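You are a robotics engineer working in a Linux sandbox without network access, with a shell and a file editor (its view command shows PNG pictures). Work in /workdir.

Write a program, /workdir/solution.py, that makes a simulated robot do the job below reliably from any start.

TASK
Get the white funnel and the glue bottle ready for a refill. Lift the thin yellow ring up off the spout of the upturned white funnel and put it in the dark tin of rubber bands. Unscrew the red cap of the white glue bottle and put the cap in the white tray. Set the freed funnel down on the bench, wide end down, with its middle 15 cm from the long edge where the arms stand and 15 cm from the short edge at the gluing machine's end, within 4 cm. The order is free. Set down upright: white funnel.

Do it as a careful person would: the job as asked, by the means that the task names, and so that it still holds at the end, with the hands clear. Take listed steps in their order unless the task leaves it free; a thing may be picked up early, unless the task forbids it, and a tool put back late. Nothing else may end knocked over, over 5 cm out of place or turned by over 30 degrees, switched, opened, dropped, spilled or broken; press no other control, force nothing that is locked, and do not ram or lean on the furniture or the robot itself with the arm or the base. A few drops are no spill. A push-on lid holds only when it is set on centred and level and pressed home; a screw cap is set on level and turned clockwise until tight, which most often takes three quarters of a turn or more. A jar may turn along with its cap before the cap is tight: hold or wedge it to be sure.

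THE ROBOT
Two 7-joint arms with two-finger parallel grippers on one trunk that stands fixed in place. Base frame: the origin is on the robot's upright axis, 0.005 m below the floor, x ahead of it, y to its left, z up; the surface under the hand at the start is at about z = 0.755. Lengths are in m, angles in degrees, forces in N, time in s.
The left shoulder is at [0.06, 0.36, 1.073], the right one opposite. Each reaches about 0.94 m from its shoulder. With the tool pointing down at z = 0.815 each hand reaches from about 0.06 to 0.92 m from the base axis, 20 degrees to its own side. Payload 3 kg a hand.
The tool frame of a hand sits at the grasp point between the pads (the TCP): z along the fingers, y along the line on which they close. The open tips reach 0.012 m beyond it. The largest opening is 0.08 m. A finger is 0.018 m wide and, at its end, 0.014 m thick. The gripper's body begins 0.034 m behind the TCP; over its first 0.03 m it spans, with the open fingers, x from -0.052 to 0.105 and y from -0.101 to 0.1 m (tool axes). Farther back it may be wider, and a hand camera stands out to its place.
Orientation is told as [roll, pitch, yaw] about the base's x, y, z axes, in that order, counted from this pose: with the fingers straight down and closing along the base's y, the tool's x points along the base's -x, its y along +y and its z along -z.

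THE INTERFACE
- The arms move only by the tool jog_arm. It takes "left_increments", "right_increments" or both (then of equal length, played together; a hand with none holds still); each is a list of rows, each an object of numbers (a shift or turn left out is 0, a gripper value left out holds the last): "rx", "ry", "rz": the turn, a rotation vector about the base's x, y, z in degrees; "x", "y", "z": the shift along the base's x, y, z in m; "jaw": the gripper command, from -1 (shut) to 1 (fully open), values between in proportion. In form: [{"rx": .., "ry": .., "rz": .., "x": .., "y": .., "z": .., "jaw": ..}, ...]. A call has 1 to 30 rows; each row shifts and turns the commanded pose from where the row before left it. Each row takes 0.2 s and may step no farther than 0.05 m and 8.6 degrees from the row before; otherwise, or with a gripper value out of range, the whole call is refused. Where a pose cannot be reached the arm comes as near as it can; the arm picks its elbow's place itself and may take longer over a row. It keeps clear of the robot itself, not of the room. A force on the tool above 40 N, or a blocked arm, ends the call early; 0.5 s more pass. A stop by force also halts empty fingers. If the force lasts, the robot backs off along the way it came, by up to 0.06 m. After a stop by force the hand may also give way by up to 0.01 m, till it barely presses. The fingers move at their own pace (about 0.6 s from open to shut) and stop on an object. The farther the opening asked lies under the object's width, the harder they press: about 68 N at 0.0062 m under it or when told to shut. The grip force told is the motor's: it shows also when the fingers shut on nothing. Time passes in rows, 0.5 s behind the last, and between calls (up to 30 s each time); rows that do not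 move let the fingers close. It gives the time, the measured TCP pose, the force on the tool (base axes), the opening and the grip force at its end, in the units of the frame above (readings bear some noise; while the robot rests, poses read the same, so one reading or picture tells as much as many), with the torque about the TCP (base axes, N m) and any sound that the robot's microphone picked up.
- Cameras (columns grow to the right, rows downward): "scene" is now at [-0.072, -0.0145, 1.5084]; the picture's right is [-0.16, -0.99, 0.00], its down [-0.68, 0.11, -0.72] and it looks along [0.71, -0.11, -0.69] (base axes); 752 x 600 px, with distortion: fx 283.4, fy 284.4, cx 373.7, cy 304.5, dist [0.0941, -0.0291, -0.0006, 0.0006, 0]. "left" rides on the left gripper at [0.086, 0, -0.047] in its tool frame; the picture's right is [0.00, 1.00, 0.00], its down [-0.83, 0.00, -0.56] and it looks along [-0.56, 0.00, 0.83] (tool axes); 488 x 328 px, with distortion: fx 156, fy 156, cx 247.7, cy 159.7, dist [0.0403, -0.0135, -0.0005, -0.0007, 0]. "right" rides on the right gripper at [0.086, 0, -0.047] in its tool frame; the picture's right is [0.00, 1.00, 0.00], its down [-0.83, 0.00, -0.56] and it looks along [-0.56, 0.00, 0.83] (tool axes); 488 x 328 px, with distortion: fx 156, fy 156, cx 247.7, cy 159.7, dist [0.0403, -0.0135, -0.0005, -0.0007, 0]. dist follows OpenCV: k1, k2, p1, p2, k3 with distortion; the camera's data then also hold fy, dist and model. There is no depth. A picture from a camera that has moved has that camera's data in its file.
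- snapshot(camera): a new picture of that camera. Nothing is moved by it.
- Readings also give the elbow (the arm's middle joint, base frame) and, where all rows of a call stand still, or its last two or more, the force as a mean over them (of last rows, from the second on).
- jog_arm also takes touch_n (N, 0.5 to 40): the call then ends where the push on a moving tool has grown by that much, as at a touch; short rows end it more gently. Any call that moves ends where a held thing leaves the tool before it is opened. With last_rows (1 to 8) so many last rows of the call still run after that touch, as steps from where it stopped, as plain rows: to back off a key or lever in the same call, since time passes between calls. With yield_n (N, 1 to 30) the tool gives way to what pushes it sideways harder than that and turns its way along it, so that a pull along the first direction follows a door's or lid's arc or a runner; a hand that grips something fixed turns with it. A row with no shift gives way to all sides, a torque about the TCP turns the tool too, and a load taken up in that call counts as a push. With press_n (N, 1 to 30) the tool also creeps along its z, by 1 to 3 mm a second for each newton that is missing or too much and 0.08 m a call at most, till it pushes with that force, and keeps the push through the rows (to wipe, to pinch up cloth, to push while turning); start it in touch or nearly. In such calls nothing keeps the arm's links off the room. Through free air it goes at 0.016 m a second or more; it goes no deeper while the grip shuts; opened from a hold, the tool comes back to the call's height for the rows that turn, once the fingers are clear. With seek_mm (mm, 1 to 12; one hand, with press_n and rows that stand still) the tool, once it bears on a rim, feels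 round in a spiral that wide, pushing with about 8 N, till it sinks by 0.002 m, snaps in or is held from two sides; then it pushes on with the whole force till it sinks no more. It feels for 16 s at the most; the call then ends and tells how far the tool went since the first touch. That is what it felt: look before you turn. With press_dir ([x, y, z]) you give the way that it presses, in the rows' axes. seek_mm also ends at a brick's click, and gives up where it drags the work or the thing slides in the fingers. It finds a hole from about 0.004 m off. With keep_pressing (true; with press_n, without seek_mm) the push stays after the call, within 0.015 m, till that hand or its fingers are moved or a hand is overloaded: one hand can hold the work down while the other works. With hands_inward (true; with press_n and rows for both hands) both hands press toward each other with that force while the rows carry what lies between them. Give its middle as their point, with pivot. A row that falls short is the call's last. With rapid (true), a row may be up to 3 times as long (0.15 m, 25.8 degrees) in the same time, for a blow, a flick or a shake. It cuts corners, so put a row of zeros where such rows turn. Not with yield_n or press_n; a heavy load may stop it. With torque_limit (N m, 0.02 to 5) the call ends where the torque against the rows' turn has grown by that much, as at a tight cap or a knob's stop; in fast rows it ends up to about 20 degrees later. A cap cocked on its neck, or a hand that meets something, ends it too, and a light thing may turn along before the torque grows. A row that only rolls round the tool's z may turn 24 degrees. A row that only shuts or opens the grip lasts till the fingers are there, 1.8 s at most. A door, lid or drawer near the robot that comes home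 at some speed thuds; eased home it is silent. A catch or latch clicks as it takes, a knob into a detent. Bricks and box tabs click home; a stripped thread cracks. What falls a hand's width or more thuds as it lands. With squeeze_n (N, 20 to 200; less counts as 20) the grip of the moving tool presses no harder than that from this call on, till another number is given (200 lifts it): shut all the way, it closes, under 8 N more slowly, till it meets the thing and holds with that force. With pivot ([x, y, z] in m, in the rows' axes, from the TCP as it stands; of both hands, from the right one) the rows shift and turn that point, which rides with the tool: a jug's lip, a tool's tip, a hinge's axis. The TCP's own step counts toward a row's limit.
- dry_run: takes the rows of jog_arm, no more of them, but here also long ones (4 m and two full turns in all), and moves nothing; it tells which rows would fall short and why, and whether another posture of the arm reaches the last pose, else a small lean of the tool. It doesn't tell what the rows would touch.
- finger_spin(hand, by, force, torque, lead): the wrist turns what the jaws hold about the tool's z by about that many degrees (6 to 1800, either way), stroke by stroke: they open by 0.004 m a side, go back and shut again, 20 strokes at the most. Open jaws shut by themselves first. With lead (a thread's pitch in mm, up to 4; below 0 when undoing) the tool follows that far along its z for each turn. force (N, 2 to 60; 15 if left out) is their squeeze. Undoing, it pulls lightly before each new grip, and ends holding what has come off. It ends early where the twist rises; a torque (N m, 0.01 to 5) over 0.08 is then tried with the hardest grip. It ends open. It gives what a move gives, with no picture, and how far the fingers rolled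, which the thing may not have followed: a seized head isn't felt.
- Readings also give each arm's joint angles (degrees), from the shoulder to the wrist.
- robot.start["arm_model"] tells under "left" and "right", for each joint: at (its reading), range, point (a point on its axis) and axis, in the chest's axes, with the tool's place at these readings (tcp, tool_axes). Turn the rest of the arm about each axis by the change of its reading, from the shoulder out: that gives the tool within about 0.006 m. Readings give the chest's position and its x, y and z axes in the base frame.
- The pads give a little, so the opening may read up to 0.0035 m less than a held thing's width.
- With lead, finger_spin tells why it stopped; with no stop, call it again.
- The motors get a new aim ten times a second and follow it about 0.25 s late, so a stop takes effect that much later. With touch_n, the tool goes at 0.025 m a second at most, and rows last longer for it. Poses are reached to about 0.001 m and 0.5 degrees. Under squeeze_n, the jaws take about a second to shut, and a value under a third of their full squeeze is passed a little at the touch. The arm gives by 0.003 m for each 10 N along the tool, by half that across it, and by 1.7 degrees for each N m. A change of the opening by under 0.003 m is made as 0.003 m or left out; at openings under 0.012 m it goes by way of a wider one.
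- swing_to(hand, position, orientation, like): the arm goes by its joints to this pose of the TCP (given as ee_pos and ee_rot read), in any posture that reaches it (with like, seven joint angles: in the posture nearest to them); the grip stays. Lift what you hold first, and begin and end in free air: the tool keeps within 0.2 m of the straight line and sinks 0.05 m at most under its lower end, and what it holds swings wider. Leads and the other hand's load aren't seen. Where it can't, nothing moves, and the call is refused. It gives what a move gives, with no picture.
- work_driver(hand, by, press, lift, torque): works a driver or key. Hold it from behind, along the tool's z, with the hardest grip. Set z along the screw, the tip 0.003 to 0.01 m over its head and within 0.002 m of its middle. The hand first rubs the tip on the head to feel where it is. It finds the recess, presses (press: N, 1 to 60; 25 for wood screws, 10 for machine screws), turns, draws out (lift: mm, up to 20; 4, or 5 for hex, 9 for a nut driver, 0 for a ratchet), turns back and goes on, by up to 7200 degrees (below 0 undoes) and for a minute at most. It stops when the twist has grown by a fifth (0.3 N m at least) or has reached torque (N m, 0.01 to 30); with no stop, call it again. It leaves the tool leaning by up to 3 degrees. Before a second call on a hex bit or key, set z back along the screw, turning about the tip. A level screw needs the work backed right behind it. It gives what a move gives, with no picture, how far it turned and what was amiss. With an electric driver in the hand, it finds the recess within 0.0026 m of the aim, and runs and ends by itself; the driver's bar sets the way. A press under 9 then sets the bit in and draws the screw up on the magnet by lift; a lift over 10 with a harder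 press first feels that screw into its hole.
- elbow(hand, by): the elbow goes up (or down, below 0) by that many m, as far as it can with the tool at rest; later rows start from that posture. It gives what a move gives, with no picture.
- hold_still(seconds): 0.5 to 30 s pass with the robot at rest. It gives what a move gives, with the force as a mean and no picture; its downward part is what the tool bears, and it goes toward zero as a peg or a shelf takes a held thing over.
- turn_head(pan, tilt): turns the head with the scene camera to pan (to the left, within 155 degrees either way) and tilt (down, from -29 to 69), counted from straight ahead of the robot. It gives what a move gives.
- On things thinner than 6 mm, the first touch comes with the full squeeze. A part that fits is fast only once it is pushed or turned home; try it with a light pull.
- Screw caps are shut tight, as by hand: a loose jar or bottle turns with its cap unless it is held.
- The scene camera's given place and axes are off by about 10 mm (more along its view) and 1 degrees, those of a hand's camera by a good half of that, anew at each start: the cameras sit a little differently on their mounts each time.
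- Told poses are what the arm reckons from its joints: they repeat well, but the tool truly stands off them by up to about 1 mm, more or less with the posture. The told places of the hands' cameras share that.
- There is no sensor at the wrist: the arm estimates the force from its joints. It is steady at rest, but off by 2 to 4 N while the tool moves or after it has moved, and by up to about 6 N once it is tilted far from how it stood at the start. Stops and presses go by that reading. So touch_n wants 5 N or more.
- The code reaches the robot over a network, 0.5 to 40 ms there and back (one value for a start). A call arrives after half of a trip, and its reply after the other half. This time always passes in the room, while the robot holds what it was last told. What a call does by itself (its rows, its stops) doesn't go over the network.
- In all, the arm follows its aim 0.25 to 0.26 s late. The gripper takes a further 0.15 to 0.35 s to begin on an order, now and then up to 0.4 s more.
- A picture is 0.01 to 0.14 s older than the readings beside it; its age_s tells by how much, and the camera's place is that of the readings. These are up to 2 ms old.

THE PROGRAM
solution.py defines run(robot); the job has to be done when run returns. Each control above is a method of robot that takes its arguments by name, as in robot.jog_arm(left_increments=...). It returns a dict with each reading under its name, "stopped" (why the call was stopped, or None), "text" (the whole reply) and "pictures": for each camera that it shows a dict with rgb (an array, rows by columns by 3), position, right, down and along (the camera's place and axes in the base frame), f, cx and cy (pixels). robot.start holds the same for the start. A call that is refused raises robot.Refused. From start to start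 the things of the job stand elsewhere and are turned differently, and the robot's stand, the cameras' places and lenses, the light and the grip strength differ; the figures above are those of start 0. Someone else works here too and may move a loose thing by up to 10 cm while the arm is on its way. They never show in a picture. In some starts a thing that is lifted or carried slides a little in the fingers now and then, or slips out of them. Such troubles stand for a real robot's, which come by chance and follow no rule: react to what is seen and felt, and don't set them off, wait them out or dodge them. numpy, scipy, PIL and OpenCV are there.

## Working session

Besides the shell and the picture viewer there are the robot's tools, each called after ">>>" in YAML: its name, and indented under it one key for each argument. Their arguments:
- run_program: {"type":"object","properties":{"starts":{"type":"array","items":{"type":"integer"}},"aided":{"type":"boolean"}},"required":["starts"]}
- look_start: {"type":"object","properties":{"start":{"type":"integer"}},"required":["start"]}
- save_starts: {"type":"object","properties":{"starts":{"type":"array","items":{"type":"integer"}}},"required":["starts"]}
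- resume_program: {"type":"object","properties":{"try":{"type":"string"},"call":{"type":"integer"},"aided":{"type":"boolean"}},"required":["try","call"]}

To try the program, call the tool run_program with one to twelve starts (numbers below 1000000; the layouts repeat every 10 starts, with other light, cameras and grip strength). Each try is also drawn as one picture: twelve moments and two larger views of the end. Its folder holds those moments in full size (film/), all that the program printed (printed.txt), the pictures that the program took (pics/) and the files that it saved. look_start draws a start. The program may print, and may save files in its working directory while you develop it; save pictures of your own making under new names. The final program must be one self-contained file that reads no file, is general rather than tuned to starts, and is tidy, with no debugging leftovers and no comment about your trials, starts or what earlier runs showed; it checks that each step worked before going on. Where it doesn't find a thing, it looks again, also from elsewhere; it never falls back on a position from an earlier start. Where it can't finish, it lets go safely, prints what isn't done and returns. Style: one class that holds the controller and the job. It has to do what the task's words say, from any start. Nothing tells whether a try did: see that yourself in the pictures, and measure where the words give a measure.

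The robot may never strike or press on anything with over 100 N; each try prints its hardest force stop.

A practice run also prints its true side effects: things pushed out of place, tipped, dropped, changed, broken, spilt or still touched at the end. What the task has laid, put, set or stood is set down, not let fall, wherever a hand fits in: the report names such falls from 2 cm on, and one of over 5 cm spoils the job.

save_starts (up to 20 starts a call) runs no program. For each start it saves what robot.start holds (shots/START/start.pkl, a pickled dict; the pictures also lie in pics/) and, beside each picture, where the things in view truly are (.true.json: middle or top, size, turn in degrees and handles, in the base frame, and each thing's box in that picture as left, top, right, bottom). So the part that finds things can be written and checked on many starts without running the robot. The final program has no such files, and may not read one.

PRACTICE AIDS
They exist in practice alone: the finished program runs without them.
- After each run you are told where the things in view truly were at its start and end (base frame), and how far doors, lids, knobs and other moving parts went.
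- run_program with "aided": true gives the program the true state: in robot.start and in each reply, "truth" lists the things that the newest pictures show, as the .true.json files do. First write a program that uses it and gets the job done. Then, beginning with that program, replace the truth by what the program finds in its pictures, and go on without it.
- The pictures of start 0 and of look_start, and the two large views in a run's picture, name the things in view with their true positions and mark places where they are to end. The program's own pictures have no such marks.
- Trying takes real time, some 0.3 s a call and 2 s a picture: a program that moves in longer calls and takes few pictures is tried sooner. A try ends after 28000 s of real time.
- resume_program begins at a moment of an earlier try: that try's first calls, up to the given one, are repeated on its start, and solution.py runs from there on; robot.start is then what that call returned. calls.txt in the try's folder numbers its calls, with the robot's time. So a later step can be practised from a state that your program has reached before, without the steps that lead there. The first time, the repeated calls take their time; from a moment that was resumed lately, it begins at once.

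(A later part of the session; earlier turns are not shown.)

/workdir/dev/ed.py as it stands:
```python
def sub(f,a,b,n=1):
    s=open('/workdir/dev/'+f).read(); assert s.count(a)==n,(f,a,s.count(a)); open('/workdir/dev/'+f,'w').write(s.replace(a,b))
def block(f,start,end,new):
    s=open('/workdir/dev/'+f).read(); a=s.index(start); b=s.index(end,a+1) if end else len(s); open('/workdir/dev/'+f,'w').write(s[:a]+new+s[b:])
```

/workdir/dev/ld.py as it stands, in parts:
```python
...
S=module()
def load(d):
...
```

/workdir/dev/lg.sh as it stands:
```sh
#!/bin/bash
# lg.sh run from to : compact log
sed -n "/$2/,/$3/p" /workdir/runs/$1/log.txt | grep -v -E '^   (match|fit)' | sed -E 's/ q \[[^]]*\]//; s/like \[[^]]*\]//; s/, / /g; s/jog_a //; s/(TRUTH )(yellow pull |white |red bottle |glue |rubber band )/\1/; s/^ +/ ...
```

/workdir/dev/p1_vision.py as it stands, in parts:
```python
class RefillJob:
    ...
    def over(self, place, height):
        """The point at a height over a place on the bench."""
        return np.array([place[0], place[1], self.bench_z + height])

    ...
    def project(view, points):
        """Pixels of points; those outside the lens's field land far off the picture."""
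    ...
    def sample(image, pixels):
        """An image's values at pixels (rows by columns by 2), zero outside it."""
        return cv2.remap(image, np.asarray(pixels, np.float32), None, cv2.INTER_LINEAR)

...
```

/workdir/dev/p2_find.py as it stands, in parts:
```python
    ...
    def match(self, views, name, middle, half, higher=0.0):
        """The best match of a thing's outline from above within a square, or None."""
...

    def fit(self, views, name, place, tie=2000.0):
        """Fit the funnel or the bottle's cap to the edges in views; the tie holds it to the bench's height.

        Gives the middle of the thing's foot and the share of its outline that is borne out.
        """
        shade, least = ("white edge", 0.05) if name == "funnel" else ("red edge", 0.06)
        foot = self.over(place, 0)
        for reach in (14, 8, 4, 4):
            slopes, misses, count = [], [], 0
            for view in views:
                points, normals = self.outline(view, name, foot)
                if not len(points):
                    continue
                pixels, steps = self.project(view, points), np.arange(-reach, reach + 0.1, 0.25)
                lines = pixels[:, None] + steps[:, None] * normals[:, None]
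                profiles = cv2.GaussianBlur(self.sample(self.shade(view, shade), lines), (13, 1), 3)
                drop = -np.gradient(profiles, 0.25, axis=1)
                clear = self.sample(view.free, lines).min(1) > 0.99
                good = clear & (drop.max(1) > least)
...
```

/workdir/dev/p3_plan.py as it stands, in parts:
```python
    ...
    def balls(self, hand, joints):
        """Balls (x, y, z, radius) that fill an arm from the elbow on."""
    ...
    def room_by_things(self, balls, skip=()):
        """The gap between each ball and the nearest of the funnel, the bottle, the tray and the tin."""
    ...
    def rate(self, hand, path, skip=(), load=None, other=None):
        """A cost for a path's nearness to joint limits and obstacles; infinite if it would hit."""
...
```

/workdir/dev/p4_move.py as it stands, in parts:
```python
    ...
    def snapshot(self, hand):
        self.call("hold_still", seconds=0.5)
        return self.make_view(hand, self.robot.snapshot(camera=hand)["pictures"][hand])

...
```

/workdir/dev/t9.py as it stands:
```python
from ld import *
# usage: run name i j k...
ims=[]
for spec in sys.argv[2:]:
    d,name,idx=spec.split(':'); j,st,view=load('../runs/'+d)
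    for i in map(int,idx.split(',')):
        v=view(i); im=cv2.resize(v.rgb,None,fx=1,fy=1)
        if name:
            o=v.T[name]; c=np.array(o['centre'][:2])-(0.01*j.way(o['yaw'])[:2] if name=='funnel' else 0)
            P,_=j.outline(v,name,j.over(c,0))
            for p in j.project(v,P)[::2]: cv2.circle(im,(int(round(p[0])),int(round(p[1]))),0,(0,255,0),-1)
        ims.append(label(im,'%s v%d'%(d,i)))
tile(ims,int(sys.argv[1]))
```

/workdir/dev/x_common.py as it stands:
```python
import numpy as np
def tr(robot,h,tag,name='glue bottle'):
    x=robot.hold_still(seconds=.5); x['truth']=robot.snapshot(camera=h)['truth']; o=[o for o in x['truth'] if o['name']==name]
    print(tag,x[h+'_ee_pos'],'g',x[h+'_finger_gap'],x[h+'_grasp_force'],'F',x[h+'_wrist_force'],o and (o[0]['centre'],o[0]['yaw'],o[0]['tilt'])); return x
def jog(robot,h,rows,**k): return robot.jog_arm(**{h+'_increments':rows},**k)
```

```bash
cd /workdir/runs; ../dev/lg.sh 010_start20 '> pick' 'SETBACK' 95 | grep -v -E '^> (plan|deliver)' | awk '/> pick/{n++} n<=2' | head -42; for s in 21 12 23 25 26 17 22; do echo == $s; ../dev/lg.sh 010_start$s '> pick' 'SETBACK' 95 | grep -v -E '^> (plan|deliver)' | awk '/> pick/{n++} n<=1' | tail -6; done
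```

```text
> pick ['ring' 0.0735 'tin']
#30 40s l [0.4814 0.2236 0.9817] F [-1.4 0.0 -1.5] g 0.0799 0.0   
#31 42s l [0.4812 0.2238 0.9814] F [-0.5 -0.7 -1.4] g 0.0559 0.0   
#34 45s l [0.4807 0.2236 0.895] F [-1.3 -0.8 0.1] g 0.0559 0.1   
#37 47s l [0.4808 0.2238 0.8503] F [0.1 -1.1 -0.3] g 0.0559 0.0   
#38 49s l [0.4809 0.2238 0.8192] F [-1.7 -1.5 -0.5] g 0.0559 0.2   
#41 53s l [0.481 0.2239 0.8192] F [-1.2 -1.3 0.1] g 0.0278 20.0   
TRUTH ring [0.467 0.224 0.911] -90.0 1
#43 56s l [0.4807 0.2244 0.9147] F [0.0 -0.7 -0.6] g 0.0278 20.2   
TRUTH ring [0.651 0.211 0.911] -34.0 1
#44 59s l [0.659 0.2219 0.9145] F [-3.0 0.6 -1.7] g 0.0278 19.6   
TRUTH ring [0.727 0.178 0.745] 159.0 180
#45 61s l [0.8134 0.22 0.901] F [-0.3 1.7 -0.2] g 0.0035 0.0   STOP stopped in row 8 (left hand
SETBACK in deliver the ring is not in the left hand
> pick ['ring' 0.004 'tin']
#49 69s swing l [0.7265 0.1786 0.981] F [0.8 1.9 0.8] g 0.0 44.2   
#50 70s l [0.7265 0.1787 0.9811] F [0.7 1.9 0.8] g 0.0562 0.0   
#53 73s l [0.7271 0.1782 0.8313] F [-0.8 0.9 0.8] g 0.0562 0.1   
#56 76s l [0.7273 0.179 0.7843] F [-0.4 1.8 -0.1] g 0.0562 0.0   
#57 78s l [0.7275 0.1788 0.7627] F [-0.5 0.7 1.0] g 0.0562 0.1   STOP stopped in row 8 (left ha
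#58 82s l [0.7274 0.1787 0.7627] F [-0.4 0.6 0.9] g 0.0 2.2   
SETBACK in pick the ring is not in the left hand
== 21
#37 49s r [0.5586 -0.0387 0.8602] F [0.2 0.0 -0.4] g 0.0561 0.0   
#38 51s r [0.5575 -0.0385 0.8307] F [0.9 -2.4 0.4] g 0.0561 0.1   
TRUTH ring [0.561 -0.061 0.824] -170.0 26
TRUTH funnel [0.551 -0.063 0.811] -173.0 0
#41 56s r [0.5576 -0.0385 0.831] F [1.9 -0.6 -0.1] g 0.0 10.7   
SETBACK in pick the ring is not in the right hand
== 12
#37 46s l [0.4308 0.1582 0.8625] F [1.3 -2.0 0.5] g 0.0572 0.1   
#38 49s l [0.4298 0.1589 0.8324] F [0.2 -1.9 1.1] g 0.0572 0.1   
TRUTH ring [0.41 0.143 0.828] 122.0 28
TRUTH funnel [0.403 0.151 0.815] 126.0 0
#41 54s l [0.4299 0.1584 0.8326] F [0.6 -2.2 0.2] g 0.0 51.7   
SETBACK in pick the ring is not in the left hand
== 23
#37 49s l [0.5145 0.0618 0.8564] F [-2.9 -1.5 1.6] g 0.056 0.0   
#38 51s l [0.5148 0.0627 0.8262] F [-1.8 -1.1 2.5] g 0.056 0.0   
TRUTH ring [0.531 0.035 0.822] 35.0 23
TRUTH funnel [0.54 0.04 0.81] 31.0 0
#41 57s l [0.5143 0.0633 0.8256] F [-0.9 -1.6 1.4] g 0.0 52.4   
SETBACK in pick the ring is not in the left hand
== 25
#38 51s l [0.5988 -0.0426 0.8515] F [-0.1 0.1 -2.0] g 0.0562 0.0   
#39 54s l [0.5992 -0.0422 0.8222] F [0.7 0.0 -0.8] g 0.0562 0.1   
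TRUTH ring [0.572 -0.05 0.818] 112.0 22
TRUTH funnel [0.568 -0.041 0.805] 108.0 0
#42 59s l [0.5994 -0.0416 0.8229] F [0.8 1.0 2.2] g 0.0 0.1   
SETBACK in pick the ring is not in the left hand
== 26
#37 45s l [0.4725 0.201 0.8587] F [-0.2 -0.4 -0.7] g 0.056 0.0   
#38 47s l [0.4723 0.2009 0.8296] F [0.3 1.7 0.5] g 0.056 0.1   
TRUTH ring [0.443 0.209 0.825] 90.0 25
TRUTH funnel [0.442 0.219 0.812] 93.0 0
#41 52s l [0.4725 0.2008 0.8298] F [-0.8 1.2 -1.2] g 0.0006 0.1   
SETBACK in pick the ring is not in the left hand
== 17
#38 51s l [0.3956 -0.017 0.8494] F [-0.2 2.8 0.4] g 0.056 0.1   
#39 53s l [0.3958 -0.0166 0.8203] F [0.1 1.9 -0.5] g 0.056 0.0   
TRUTH ring [0.4 -0.046 0.815] 13.0 22
TRUTH funnel [0.41 -0.045 0.803] 9.0 0
#42 59s l [0.3956 -0.0155 0.8203] F [0.0 3.1 0.0] g 0.0 1.1   
SETBACK in pick the ring is not in the left hand
== 22
#37 47s l [0.4297 0.1589 0.8689] F [0.3 -0.4 -0.3] g 0.0562 0.0   
#38 49s l [0.4302 0.159 0.8391] F [-0.4 0.8 -2.0] g 0.0562 0.1   
TRUTH ring [0.408 0.143 0.835] 130.0 27
TRUTH funnel [0.402 0.151 0.822] 126.0 0
#41 54s l [0.43 0.1593 0.8391] F [-0.6 0.7 -1.3] g 0.0 0.0   
SETBACK in pick the ring is not in the left hand
```

```bash
cd /workdir; grep -h BENCH runs/010*/log.txt | awk '{printf "%.1f ", ($3-$7)*1000}' | tr -d ']'; echo; grep -h 'STOP stopped' runs/010_start20/log.txt | sed -n 2p | sed 's/.*STOP//'; cat >> dev/x_common.py <<'EOF'
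from scipy.spatial.transform import Rotation as Ro
D=np.diag([-1.,1,-1])
aim=lambda hd,l:Ro.from_euler('yz',[l,hd+180],degrees=True).as_matrix()@D
way=lambda a:np.array([np.cos(np.radians(a)),np.sin(np.radians(a)),0])
class H:
    def __init__(s,robot,h): s.r=robot; s.h=h; s.x=robot.hold_still(seconds=.5); s.f=open('log.txt','a')
    def log(s,*a): print(*a,file=s.f,flush=True)
    def jog(s,rows,**k): s.x=jog(s.r,s.h,rows,**k); return s.x
    def jaw(s,g,n=20,w=1): return s.jog([{'jaw':g/.04-1}]+[{}]*w,squeeze_n=n)[s.h+'_finger_gap']
    def T(s): return {o['name']:o for o in s.r.snapshot(camera=s.h)['truth']}
    def pose(s): return np.array(s.x[s.h+'_ee_pos']),Ro.from_euler('xyz',s.x[s.h+'_ee_rot'],degrees=True).as_matrix()@D
    def F(s): return s.x[s.h+'_wrist_force']
    def go(s,p,R=None,n=5,**k):
        p0,R0=s.pose(); R=R0 if R is None else R; w=np.r_[p-p0,Ro.from_matrix(R@R0.T).as_rotvec(degrees=True)]/n
        return s.jog([dict(zip(('x','y','z','rx','ry','rz'),w.tolist()))]*n,**k)
EOF
cat dev/x_common.py - > solution.py <<'EOF'
def run(robot):
    a=H(robot,'right'); T=a.T(); hd=97; Z=.749
    for L,b,h in ((45,4,81),(45,4,79),(45,4,77),(45,4,75),(45,4,83),(45,4,85),(45,0,81),(45,8,81),(45,8,77),(45,0,84),(45,8,84),(45,4,87),(45,4,89)):
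        c=np.array(T['yellow pull ring']['centre']); R=aim(hd,L); p=np.r_[c[:2],Z+h/1e3]-b/1e3*way(hd)
        a.go(p+[0,0,.015],R); a.go(p,R); F0=a.F(); g=a.jaw(0,25,4); F=a.F(); dz=a.pose()[0][2]-p[2]
        a.go(a.pose()[0]+[0,0,.012]); T=a.T(); r=T['yellow pull ring']; g2=a.x['right_finger_gap']
        a.log(L,b,h,'Fz',F0[2],F[2],'dz %.4f'%dz,'gap',g,g2,'ring',((r['centre']-c)*1e3).round(),r['tilt'],'funnel z',T['white funnel']['centre'][2])
        a.go(p+[0,0,max(dz,0)]); a.jaw(.05); a.go(p+[0,0,.015]); T=a.T()
EOF
```

```text
0.9 1.2 -0.5 3.4 0.6 0.6 0.9 0.3 0.5 0.0 -0.1 0.3 
 stopped in row 8 (left hand): the force on the tool changed by as much as was asked; the commanded pose now li
```

>>> resume_program:
  try: "010_start21"
  call: 37
  aided: true

```text
start 21: the program crashed; ended at 50 s after 3 calls; force stops 0; side effects: none; picture: runs/019_start21/film.png
truly, at the start (base frame, m): yellow pull ring middle [0.561, -0.052, 0.822], turned -173.0 degrees; rubber band tin middle [0.822, -0.006, 0.768], turned 98.0 degrees; glue bottle middle [0.406, -0.22, 0.833], turned -68.0 degrees; white work tray middle [0.699, -0.184, 0.764], turned 83.0 degrees; white funnel middle [0.551, -0.054, 0.811], turned -173.0 degrees; bench back strip top [0.47, -0.464, 0.749], turned 83.0 degrees; red bottle cap middle [0.406, -0.22, 0.912], turned -68.0 degrees; tangle of rubber bands middle [0.78, 0.074, 0.768], turned 98.0 degrees; tangle of rubber bands middle [0.84, 0.082, 0.768], turned 98.0 degrees; tangle of rubber bands middle [0.792, -0.012, 0.768], turned 98.0 degrees; tangle of rubber bands middle [0.852, -0.002, 0.768], turned 98.0 degrees; batch card middle [0.665, -0.366, 0.758], turned 92.0 degrees; glued block of batch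 cards middle [0.66, -0.37, 0.754], turned 85.0 degrees; tangle of rubber bands middle [0.804, -0.095, 0.768], turned 98.0 degrees; rubber stamp middle [0.642, -0.494, 0.789], turned 83.0 degrees; tangle of rubber bands middle [0.863, -0.086, 0.768], turned 98.0 degrees
truly, at the end (base frame, m): yellow pull ring middle [0.561, -0.052, 0.822], turned -173.0 degrees; rubber band tin middle [0.822, -0.006, 0.768], turned 98.0 degrees; glue bottle middle [0.406, -0.22, 0.833], turned -68.0 degrees; white work tray middle [0.699, -0.184, 0.764], turned 83.0 degrees; white funnel middle [0.551, -0.054, 0.811], turned -173.0 degrees; bench back strip top [0.47, -0.464, 0.749], turned 83.0 degrees; red bottle cap middle [0.406, -0.22, 0.912], turned -68.0 degrees; tangle of rubber bands middle [0.792, -0.012, 0.768], turned 98.0 degrees; tangle of rubber bands middle [0.78, 0.074, 0.768], turned 98.0 degrees; tangle of rubber bands middle [0.804, -0.095, 0.768], turned 98.0 degrees; tangle of rubber bands middle [0.852, -0.002, 0.768], turned 98.0 degrees; tangle of rubber bands middle [0.84, 0.082, 0.768], turned 98.0 degrees; tangle of rubber bands middle [0.863, -0.086, 0.768], turned 98.0 degrees; glue pot lid middle [0.85, -0.225, 0.832], turned 83.0 degrees; yellow glue pot middle [0.85, -0.225, 0.791], turned 83.0 degrees; batch card middle [0.665, -0.366, 0.758], turned 92.0 degrees
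Traceback (most recent call last):
  File "solution.py", line 25, in run
    a.go(p+[0,0,.015],R); a.go(p,R); F0=a.F(); g=a.jaw(0,25,4); F=a.F(); dz=a.pose()[0][2]-p[2]
    ~~~~^^^^^^^^^^^^^^^^
  File "solution.py", line 20, in go
    return s.jog([dict(zip(('x','y','z','rx','ry','rz'),w.tolist()))]*n,**k)
           ~~~~~^^^^^^^^^^^^^^^^^^^^^^^^^^^^^^^^^^^^^^^^^^^^^^^^^^^^^^^^^^^^
  File "solution.py", line 13, in jog
    def jog(s,rows,**k): s.x=jog(s.r,s.h,rows,**k); return s.x
                             ~~~^^^^^^^^^^^^^^^^^^
  File "solution.py", line 5, in jog
    def jog(robot,h,rows,**k): return robot.jog_arm(**{h+'_increments':rows},**k)
                                      ~~~~~~~~~~~~~^^^^^^^^^^^^^^^^^^^^^^^^^^^^^^
Refused: row 1 steps farther than a row can; nothing moved
```

```bash
cat /workdir/runs/019_start21/log.txt
```

```text
(no output)
```

```bash
cd /workdir; sed -i 's/hd=97/hd=-83/' solution.py
```

```text
(no output)
```

>>> resume_program:
  try: "010_start21"
  call: 37
  aided: true

```text
start 21: the program ran to its end; ended at 212 s after 119 calls; force stops 0; side effects: none; picture: runs/020_start21/film.png
truly, at the start (base frame, m): yellow pull ring middle [0.561, -0.052, 0.822], turned -173.0 degrees; rubber band tin middle [0.822, -0.006, 0.768], turned 98.0 degrees; glue bottle middle [0.406, -0.22, 0.833], turned -68.0 degrees; white work tray middle [0.699, -0.184, 0.764], turned 83.0 degrees; white funnel middle [0.551, -0.054, 0.811], turned -173.0 degrees; bench back strip top [0.47, -0.464, 0.749], turned 83.0 degrees; red bottle cap middle [0.406, -0.22, 0.912], turned -68.0 degrees; tangle of rubber bands middle [0.78, 0.074, 0.768], turned 98.0 degrees; tangle of rubber bands middle [0.84, 0.082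, 0.768], turned 98.0 degrees; tangle of rubber bands middle [0.792, -0.012, 0.768], turned 98.0 degrees; tangle of rubber bands middle [0.852, -0.002, 0.768], turned 98.0 degrees; batch card middle [0.665, -0.366, 0.758], turned 92.0 degrees; glued block of batch cards middle [0.66, -0.37, 0.754], turned 85.0 degrees; tangle of rubber bands middle [0.804, -0.095, 0.768], turned 98.0 degrees; rubber stamp middle [0.642, -0.494, 0.789], turned 83.0 degrees; tangle of rubber bands middle [0.863, -0.086, 0.768], turned 98.0 degrees
truly, at the end (base frame, m): yellow pull ring middle [0.562, -0.055, 0.822], turned -173.0 degrees; rubber band tin middle [0.822, -0.006, 0.768], turned 98.0 degrees; glue bottle middle [0.406, -0.22, 0.833], turned -68.0 degrees; white work tray middle [0.699, -0.184, 0.764], turned 83.0 degrees; white funnel middle [0.552, -0.057, 0.811], turned -173.0 degrees; bench back strip top [0.47, -0.464, 0.749], turned 83.0 degrees; red bottle cap middle [0.406, -0.22, 0.912], turned -68.0 degrees; tangle of rubber bands middle [0.792, -0.012, 0.768], turned 98.0 degrees; tangle of rubber bands middle [0.804, -0.095, 0.768], turned 98.0 degrees; tangle of rubber bands middle [0.78, 0.074, 0.768], turned 98.0 degrees; tangle of rubber bands middle [0.852, -0.002, 0.768], turned 98.0 degrees; tangle of rubber bands middle [0.863, -0.086, 0.768], turned 98.0 degrees; tangle of rubber bands middle [0.84, 0.082, 0.768], turned 98.0 degrees; glue pot lid middle [0.85, -0.225, 0.832], turned 83.0 degrees; batch card middle [0.665, -0.366, 0.758], turned 92.0 degrees; yellow glue pot middle [0.85, -0.225, 0.791], turned 83.0 degrees
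```

```bash
cat /workdir/runs/020_start21/log.txt; grep -E '^   fit' /workdir/runs/010_start21/log.txt | head -9
```

```text
45 4 81 Fz 0.1 -0.8 dz -0.0003 gap 0.0277 0.0277 ring [ 0.  0. 13.] 1 funnel z 0.811
45 4 79 Fz -0.1 3.2 dz 0.0006 gap 0.0279 0.0279 ring [ 0. -1. 12.] 0 funnel z 0.823
45 4 77 Fz 0.7 3.9 dz 0.0019 gap 0.0282 0.0282 ring [ 0. -2.  9.] 2 funnel z 0.821
45 4 75 Fz 1.8 7.7 dz 0.0034 gap 0.0282 0.0279 ring [ 0. -3.  9.] 2 funnel z 0.82
45 4 83 Fz 0.1 0.9 dz 0.0009 gap 0.0277 0.0277 ring [-1.  1. 11.] 2 funnel z 0.811
45 4 85 Fz 0.3 0.3 dz 0.0002 gap 0.0277 0.0277 ring [ 0.  0. 12.] 1 funnel z 0.811
45 0 81 Fz 1.1 1.0 dz -0.0001 gap 0.0279 0.0279 ring [ 0.  0. 13.] 1 funnel z 0.811
45 8 81 Fz -0.6 -0.6 dz 0.0002 gap 0.0277 0.0277 ring [ 0.  0. 13.] 2 funnel z 0.811
45 8 77 Fz 1.8 3.7 dz 0.0013 gap 0.0279 0.0277 ring [ 0.  0. 12.] 1 funnel z 0.823
45 0 84 Fz 2.8 2.4 dz -0.0006 gap 0.0277 0.0277 ring [ 0.  0. 12.] 2 funnel z 0.811
45 8 84 Fz -0.7 0.3 dz -0.0006 gap 0.0277 0.0277 ring [ 0.  0. 13.] 2 funnel z 0.811
45 4 87 Fz 0.8 1.2 dz 0.0002 gap 0.0275 0.0275 ring [ 0. -1. 12.] 1 funnel z 0.811
45 4 89 Fz 1.2 0.7 dz -0.0005 gap 0.0277 0.0277 ring [ 0.  0. 12.] 1 funnel z 0.811
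   fit v9 funnel 0.92 [0.561, -0.0525, 0.7499] err [0.1, 0.3]
   fit v9 bottle 0.78 [0.4083, -0.2197, 0.755] err [2.3, 0.3]
   fit v9 funnel 0.92 [0.561, -0.0524, 0.7504] err [0.1, 0.4]
   fit v9 bottle 1.00 [0.407, -0.2199, 0.7509] err [1.0, 0.1]
   fit v10 funnel 0.95 [0.5604, -0.0519, 0.7522] err [-0.6, 0.9]
   fit v11 funnel 0.93 [0.5598, -0.052, 0.7522] err [-1.1, 0.8]
   fit v12 funnel 0.93 [0.5594, -0.0518, 0.752] err [-1.6, 1.0]
   fit v13 funnel 0.67 [0.5595, -0.0529, 0.7507] err [-1.4, -0.2]
   fit v14 funnel 0.93 [0.5598, -0.0614, 0.7522] err [-1.1, 0.3]
```

```bash
cd /workdir/runs; for s in 12 23 55; do echo == $s; ../dev/lg.sh 010_start$s "> pick ..ring" "> find" 100 | grep -v -E '^> (plan|let_go)' | awk '/> pick/{b=""} {b=b"\n"$0} END{print b}' | tail -n +7 | grep -v '^TRUTH funnel' | tail -14; done
```

```text
== 12
TRUTH ring [0.7 0.146 0.885] -132.0 178
#110 144s l [0.7002 0.1453 0.8964] F [0.4 -0.9 0.7] g 0.0275 20.3   
TRUTH ring [0.793 0.164 0.885] -152.0 179
#111 145s l [0.7928 0.1634 0.8961] F [1.3 -1.6 -0.8] g 0.0275 20.2   
TRUTH ring [0.791 0.156 0.884] -151.0 179
#114 148s l [0.7913 0.156 0.8961] F [0.8 -0.3 -1.0] g 0.0275 20.4   
TRUTH ring [0.793 0.151 0.885] -149.0 178
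#115 148s l [0.7932 0.1502 0.8967] F [0.7 -0.2 -0.5] g 0.0275 20.3   
TRUTH ring [0.759 0.134 0.793] -134.0 144
#118 151s l [0.7917 0.1559 0.8264] F [0.7 -2.4 -0.7] g 0.0215 0.0   STOP stopped in row 4 (left hand
SETBACK in deliver the ring is not in the left hand
TRUTH ring [0.761 0.136 0.789] -137.0 180
#119 153s l [0.7917 0.1559 0.9942] F [0.0 -1.6 -0.9] g 0.0 51.6   
> find ['ring']
== 23
#80 109s l [0.5443 0.147 0.8915] F [-1.1 1.4 -0.3] g 0.0277 20.2   
TRUTH ring [0.663 0.174 0.879] 123.0 179
#81 111s l [0.6636 0.1748 0.8899] F [-1.5 0.2 0.3] g 0.0277 20.4   
TRUTH ring [0.782 0.201 0.878] 117.0 178
#82 112s l [0.782 0.2016 0.8894] F [-0.5 0.3 0.3] g 0.0276 20.6   
TRUTH ring [0.776 0.198 0.81] 117.0 178
#85 115s l [0.7761 0.1982 0.8207] F [0.5 0.7 0.7] g 0.0276 20.4   
TRUTH ring [0.776 0.198 0.783] 117.0 176
#86 118s l [0.7761 0.1984 0.7936] F [-0.3 0.8 1.9] g 0.0274 19.5   STOP stopped in row 9 (left hand)
TRUTH ring [0.778 0.198 0.781] 109.0 144
#87 119s l [0.7762 0.1996 0.794] F [-0.7 1.0 2.2] g 0.0414 0.1   
#88 120s l [0.7757 0.1992 0.8338] F [-1.4 0.4 -0.6] g 0.0414 0.0   
#89 122s l [0.7764 0.1997 0.9075] F [-1.6 0.7 -1.2] g 0.0414 0.1   
> find ['ring']
== 55
> deliver ['tin']
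TRUTH ring [0.598 0.194 0.917] 148.0 2
#44 58s l [0.5911 0.181 0.9227] F [0.8 -1.4 -0.1] g 0.027 23.7   
TRUTH ring [0.59 0.353 0.899] 149.0 2
#45 60s l [0.5839 0.3398 0.9057] F [2.0 -1.1 1.0] g 0.027 23.8   
TRUTH ring [0.59 0.35 0.81] 149.0 2
#48 63s l [0.5838 0.3371 0.8159] F [0.7 -0.5 0.9] g 0.027 23.8   
TRUTH ring [0.59 0.351 0.788] 149.0 2
#49 66s l [0.5837 0.3378 0.7939] F [-0.6 -0.2 1.0] g 0.027 24.5   STOP stopped in row 8 (left hand):
TRUTH ring [0.593 0.35 0.766] -73.0 99
#50 67s l [0.5837 0.3377 0.794] F [-0.7 -0.1 0.7] g 0.041 0.0   
#51 68s l [0.5833 0.3375 0.8338] F [0.5 -0.6 -0.9] g 0.041 0.1   
#52 69s l [0.5834 0.3375 0.9077] F [1.7 -0.4 -2.0] g 0.041 0.1   
> find ['ring']
```

```bash
cd /workdir/runs; python3 -c "
import pickle; T=pickle.load(open('010_start55/state.pkl','rb'))['T']; print(T['tangle of rubber bands']['size'],T['rubber band tin']['size'])"; ../dev/lg.sh 010_start23 "> pick ..ring" "> find" 90 | grep -v -E '^> (plan|let_go)' | awk '/> pick/{n++} n==2' | tail -n +6; ../dev/lg.sh 010_start23 "> pick ..funnel" "> find" 90 | grep -v -E '^> (plan|let_go)' | awk '/> pick/{n++} n==1' | tail -n +6
```

```text
[0.077, 0.057, 0.031] [0.267, 0.13, 0.038]
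#55 72s l [0.5225 0.0465 0.8261] F [-2.2 -1.5 1.7] g 0.056 0.1   
#58 77s l [0.5222 0.0464 0.8262] F [-2.2 -1.1 1.7] g 0.0277 20.5   
TRUTH ring [0.529 0.034 0.917] 31.0 19
#60 80s l [0.5215 0.0458 0.9211] F [-2.2 -1.8 1.4] g 0.0277 20.8   
> deliver ['tin']
TRUTH ring [0.544 0.146 0.75] 137.0 180
#61 82s l [0.6528 0.0885 0.9208] F [-1.0 -1.4 2.6] g 0.0127 0.0   STOP stopped in row 6 (l
SETBACK in deliver the ring is not in the left hand
#62 83s l [0.6523 0.0883 0.9877] F [-2.1 -1.9 1.2] g 0.0 49.1   
> find ['ring']
#104 139s l [0.5313 0.0341 0.8506] F [-0.9 0.2 0.9] g 0.0564 0.1   
#107 143s l [0.5314 0.0342 0.8506] F [-1.2 0.1 0.9] g 0.0163 26.0   
TRUTH funnel [0.539 0.04 0.824] 31.0 0
#109 145s l [0.5313 0.0344 0.8652] F [-0.8 -0.8 -0.1] g 0.0163 25.7   
> deliver ['goal']
TRUTH funnel [0.529 0.117 0.81] 32.0 0
#110 147s l [0.5212 0.112 0.8665] F [0.0 -0.4 0.5] g 0.0165 0.3   
SETBACK in deliver the funnel is not in the left hand
TRUTH funnel [0.529 0.117 0.93] 32.0 0
#111 148s l [0.5212 0.1123 0.9872] F [-0.8 0.4 0.0] g 0.0154 26.7   
> find ['funnel']
```

```bash
cd /workdir/runs
grep -B4 'SETBACK in deliver no way' 010_start20/log.txt | grep '^ #' | cut -c1-130; grep -B1 -m1 '> unscrew' 010_start20/log.txt | head -1| cut -c1-130; grep -B3 -m1 'fell short' 010_start25/log.txt | cut -c1-230; grep -B8 -m1 'no longer' 010_start25/log.txt | cut -c1-130; for s in 28 29 24; do ../dev/lg.sh 010_start$s "> deliver ..tray" "> let_go" 90 | tail -8 | head -5; done
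```

```text
 #179 256s jog_a l [0.5438, -0.0829, 0.9642] F [-0.7, -1.0, 0.6] g 0.0346 27.8 q [58, 26, -18, 101, 10, 55, 119]   
 #223 364s jog_a l [0.5444, -0.0813, 0.9644] F [-0.2, -0.4, -0.9] g 0.0348 29.6 q [52, 25, -11, 101, 6, 55, 119]   
 #165 215s jog_a r [0.5455, -0.0856, 0.8123] F [0.0, 2.0, 2.3] g 0.0621 40.6 q [-1, 50, 10, 106, 73, 88, 25]   
   match v15 ring 0.87 h 0.004 ok [0.577, -0.044] 21.0 err [6.3, 6.2] yawerr -1.0
   match v15 ring 0.05 h 0.036 NO [0.728, 0.082] 78.0 err [157.0, 132.0] yawerr 56.0
 #51 70s jog_a l [0.6745, -0.0191, 0.934] F [0.2, 0.3, -1.3] g 0.0558 0.2 q [23, 72, 5, 24, 21, 108, 50]   
SETBACK in pick the left hand fell short of its aim
   match v28 bottle 0.99 h 0.165 ok [0.441, -0.35] 0.0 err [-0.1, 3.5]
   fit v28 bottle 1.00 [0.4407, -0.3501, 0.7433] err [-0.3, 2.9]
 #117 148s jog_a l [0.4737, -0.2701, 0.9781] F [0.3, -0.3, -2.4] g 0.08 0.1 q [26, 44, 24, 93, 94, 63, 42]   
   fit v29 bottle 1.00 [0.4406, -0.3505, 0.7433] err [-0.4, 2.5]
 #120 151s jog_a l [0.4744, -0.2693, 0.8935] F [0.1, 0.0, -3.5] g 0.08 0.0 q [26, 54, 22, 88, 92, 64, 37]   
   fit v30 bottle 1.00 [0.4411, -0.3499, 0.743] err [0.1, 3.1]
 #123 153s jog_a l [0.4736, -0.2706, 0.8139] F [0.3, 0.3, -2.8] g 0.08 0.0 q [29, 64, 20, 81, 92, 66, 33]   
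   fit v31 bottle 0.82 [0.4175, -0.3879, 0.7431] err [-23.5, -34.9]
SETBACK in hold_bottle the bottle is no longer where it was seen
#122 174s r [0.6902 -0.1622 0.7911] F [-0.3 -1.2 0.9] g 0.0346 33.4   
TRUTH cap [0.69 -0.163 0.757] 52.0 1
#123 176s r [0.6903 -0.1623 0.7609] F [-0.7 0.5 1.4] g 0.0346 33.1   STOP stopped in row 9
TRUTH work tray [0.693 -0.158 0.759] 84.0 0
#124 178s r [0.6903 -0.1624 0.7609] F [-0.4 0.4 0.9] g 0.0483 0.0   
TRUTH cap [0.752 -0.011 0.794] 147.0 0
#126 181s l [0.7529 -0.0103 0.7975] F [1.1 -0.8 0.5] g 0.035 28.2   
TRUTH cap [0.752 -0.012 0.763] 147.0 0
#127 183s l [0.7526 -0.0108 0.7669] F [-0.1 -0.6 0.9] g 0.035 28.2   STOP stopped in row 1
#128 184s l [0.7525 -0.0109 0.7669] F [0.0 -0.2 0.2] g 0.049 0.1   
TRUTH cap [0.722 -0.04 0.799] 134.0 0
#123 171s l [0.7218 -0.0398 0.8036] F [-1.1 1.4 0.4] g 0.0343 28.1   
TRUTH cap [0.722 -0.04 0.768] 134.0 0
#124 174s l [0.7217 -0.0401 0.7727] F [1.1 1.3 0.9] g 0.0343 27.4   STOP stopped in row 10
#125 175s l [0.7217 -0.04 0.7727] F [0.9 1.3 0.3] g 0.0484 0.0   
```

```bash
cd /workdir/dev; grep -B12 -m1 'fell short' ../runs/010_start25/log.txt | cut -c1-150 | head -10; cat > t12.py <<'EOF'
from ld import *
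j,st,view=load('../runs/010_start20')
q=np.array([58, 26, -18, 101, 10, 55, 119.]); o=np.array([-1, 50, 10, 106, 73, 88, 25.])
b=j.balls('left',q); t=j.balls('right',o); d=np.linalg.norm(b[:,None,:3]-t[:,:3],axis=2)-b[:,3:]-t[:,3]
print(d.min(),j.arms['left'].low,j.arms['left'].high,j.room_by_things(b).min(),j.rate('left',[q],other=o))
EOF
python3 t12.py; python3 t9.py 3 010_start25:bottle:31 010_start25::14,15
```

```text
   fit v14 funnel 0.96 [0.5713, -0.0488, 0.7433] err [0.2, 1.8]
   match v14 ring 0.57 h 0.073 ok [0.574, -0.048] 24.0 err [3.3, 2.2] yawerr 2.0
> pick ['ring', 0.0735, 'tin']
> plan_grip 5.6s {'hand': 'left', 'price': 0.05, 'total': 1.33}
 #47 66s jog_a l [0.5861, -0.042, 0.9828] F [1.4, -0.3, -1.6] g 0.0 0.0 q [26, 38, 4, 76, 25, 88, 48]   
 #48 67s jog_a l [0.5862, -0.0418, 0.9831] F [0.8, -0.1, -2.1] g 0.0558 0.1 q [26, 39, 4, 76, 25, 88, 48]   
   match v15 funnel 0.78 h 0.003 ok [0.721, -0.001] 0.0 err [150.2, 49.8]
   fit v15 funnel 0.62 [0.7292, -0.0077, 0.7434] err [158.1, 42.8]
   match v15 ring 0.03 h 0.073 NO [0.751, -0.011] 30.0 err [180.2, 39.3] yawerr 8.0
   match v15 ring 0.87 h 0.004 ok [0.577, -0.044] 21.0 err [6.3, 6.2] yawerr -1.0
0.06965669116349849 [-164.  -99. -164.   38. -164.  -33. -209.] [164.  99. 164. 174. 164. 179. 119.] 0.0784068690941346 inf
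```

View /workdir/dev/m.png

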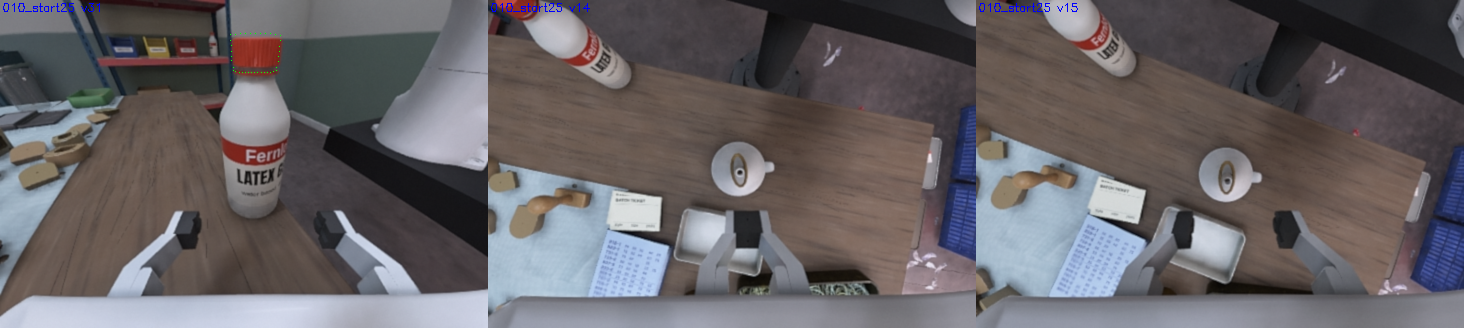

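```bash
cd /workdir/dev; python3 - <<'EOF'
from ed import *
f='p2_find.py'
sub(f,'''    def fit(self, views, name, place, tie=2000.0):
        """Fit the funnel or the bottle's cap to the edges in views; the tie holds it to the bench's height.

        Gives the middle of the thing's foot and the share of its outline that is borne out.
        """
''','''    def fit(self, views, name, place, tie=2000.0):
        """Fit the funnel or the bottle's cap to the edges in views; the tie holds it to the bench's height.

        Gives the middle of the thing's foot and the share of its outline that is borne out.
        """
        return max((self.draw_to_edges(views, name, place, tie, reaches)
                    for reaches in ((4, 4, 3, 3), (8, 5, 4, 3, 3), (14, 8, 4, 4, 3, 3))), key=lambda fit: fit[1])

    def draw_to_edges(self, views, name, place, tie, reaches):
        """Shift an outline step by step to the strongest edges within so many pixels of it."""
''')
sub(f,'for reach in (14, 8, 4, 4):','for reach in reaches:')
EOF
cat > t13.py <<'EOF'
from ld import *
from multiprocessing import Pool
def one(d):
    cv2.setNumThreads(1); rng=np.random.default_rng(0)
    j,st,view=load(d); out=[]; zs=[]; false=[]
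    if j.corner is None: return [],[],[]
    Z=st['T']['bench back strip']['top'][2]; V=[view(i) for i in range(10)]; keep=j.bench_z
    j.bench_z=.755; row=[]
    for n in S.BULK:
        m=j.match(V,n,S.WORK_MIDDLE,.6); f,s=j.fit(V,n,m.at,0); row+=[(f[2]-Z)*1e3,s]
    zs.append(row); j.bench_z=Z+.0007; seen=set()
    for l in open(d+'/log.txt'):
        w=l.split()
        if w[:1]!=['fit'] or int(w[1][1:])<10: continue
        i,n=int(w[1][1:]),w[2]; r=st['views'][i]; o=r['T'][n]
        c=np.array(o['centre'][:2])-(0.01*j.way(o['yaw'])[:2] if n=='funnel' else 0)
        key=(n,)+tuple(np.round(np.r_[r['at'],c],2))
        if key in seen or o['centre'][2]-Z>.09 or o['tilt']>3: continue
        seen.add(key); v=view(i); p=j.over(c,.16 if n=='bottle' else .03)
        if j.sample(v.free,j.project(v,p[None,None])).min()>.99:
            f,s=j.fit([v],n,c+rng.normal(0,.002,2)); out.append((n,d[-11:],i,np.linalg.norm(v.at-p),s,np.linalg.norm(f[:2]-c)*1e3))
        if n=='funnel':
            m=j.match([v],n,np.array(r['T']['tray']['centre'][:2]),.06)
            if m and np.linalg.norm(m.at-c)>.06: false.append((m.score,j.fit([v],n,m.at)[1]))
    return out,zs,false
R=Pool(2).map(one,glob.glob('../runs/009_start*')+glob.glob('../runs/010_start*'))
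O,Zs,F=(sum((r[k] for r in R),[]) for k in range(3)); np.set_printoptions(suppress=True,linewidth=150)
print('z err/share funnel,bottle\n',np.percentile(Zs,[0,10,50,90,100],axis=0).round(2).T); print('tray as funnel',len(F),np.percentile(F,[50,90,97,100],axis=0).round(2).T)
for n in S.BULK:
    for lo,hi in((0,.11),(.11,.2),(.2,1)):
        A=np.array([o[4:] for o in O if o[0]==n and lo<o[3]<=hi])
        if len(A): print(n,lo,len(A),np.percentile(A[:,0],[0,3,10,50]).round(2),np.percentile(A[:,1],[50,90,97,100]).round(1))
for o in O:
    if o[4]<.65 or o[5]>6: print(o[:3],np.round(o[3:],2))
EOF
python3 t13.py
```

```text
z err/share funnel,bottle
 [[-1.44 -0.29  0.75  1.42  2.13]
 [ 0.88  0.9   0.94  0.97  0.98]
 [-1.06 -0.82 -0.05  1.32  5.99]
 [ 0.91  1.    1.    1.    1.  ]]
tray as funnel 82 [[0.62 0.76 0.79 0.8 ]
 [0.52 0.75 0.83 0.96]]
funnel 0.11 60 [0.66 0.67 0.69 0.92] [1.1 1.6 1.8 1.9]
funnel 0.2 203 [0.59 0.89 0.93 0.95] [1.1 1.8 2.3 6.5]
bottle 0 18 [0.71 0.77 0.84 0.95] [1.3 2.9 3.4 3.9]
bottle 0.11 99 [0.94 0.99 1.   1.  ] [1.  2.6 3.  3.5]
bottle 0.2 44 [1. 1. 1. 1.] [1.4 2.7 3.  3.1]
('funnel', '009_start13', 19) [0.51 0.59 2.74]
('funnel', '010_start20', 22) [0.31 0.94 6.48]
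```

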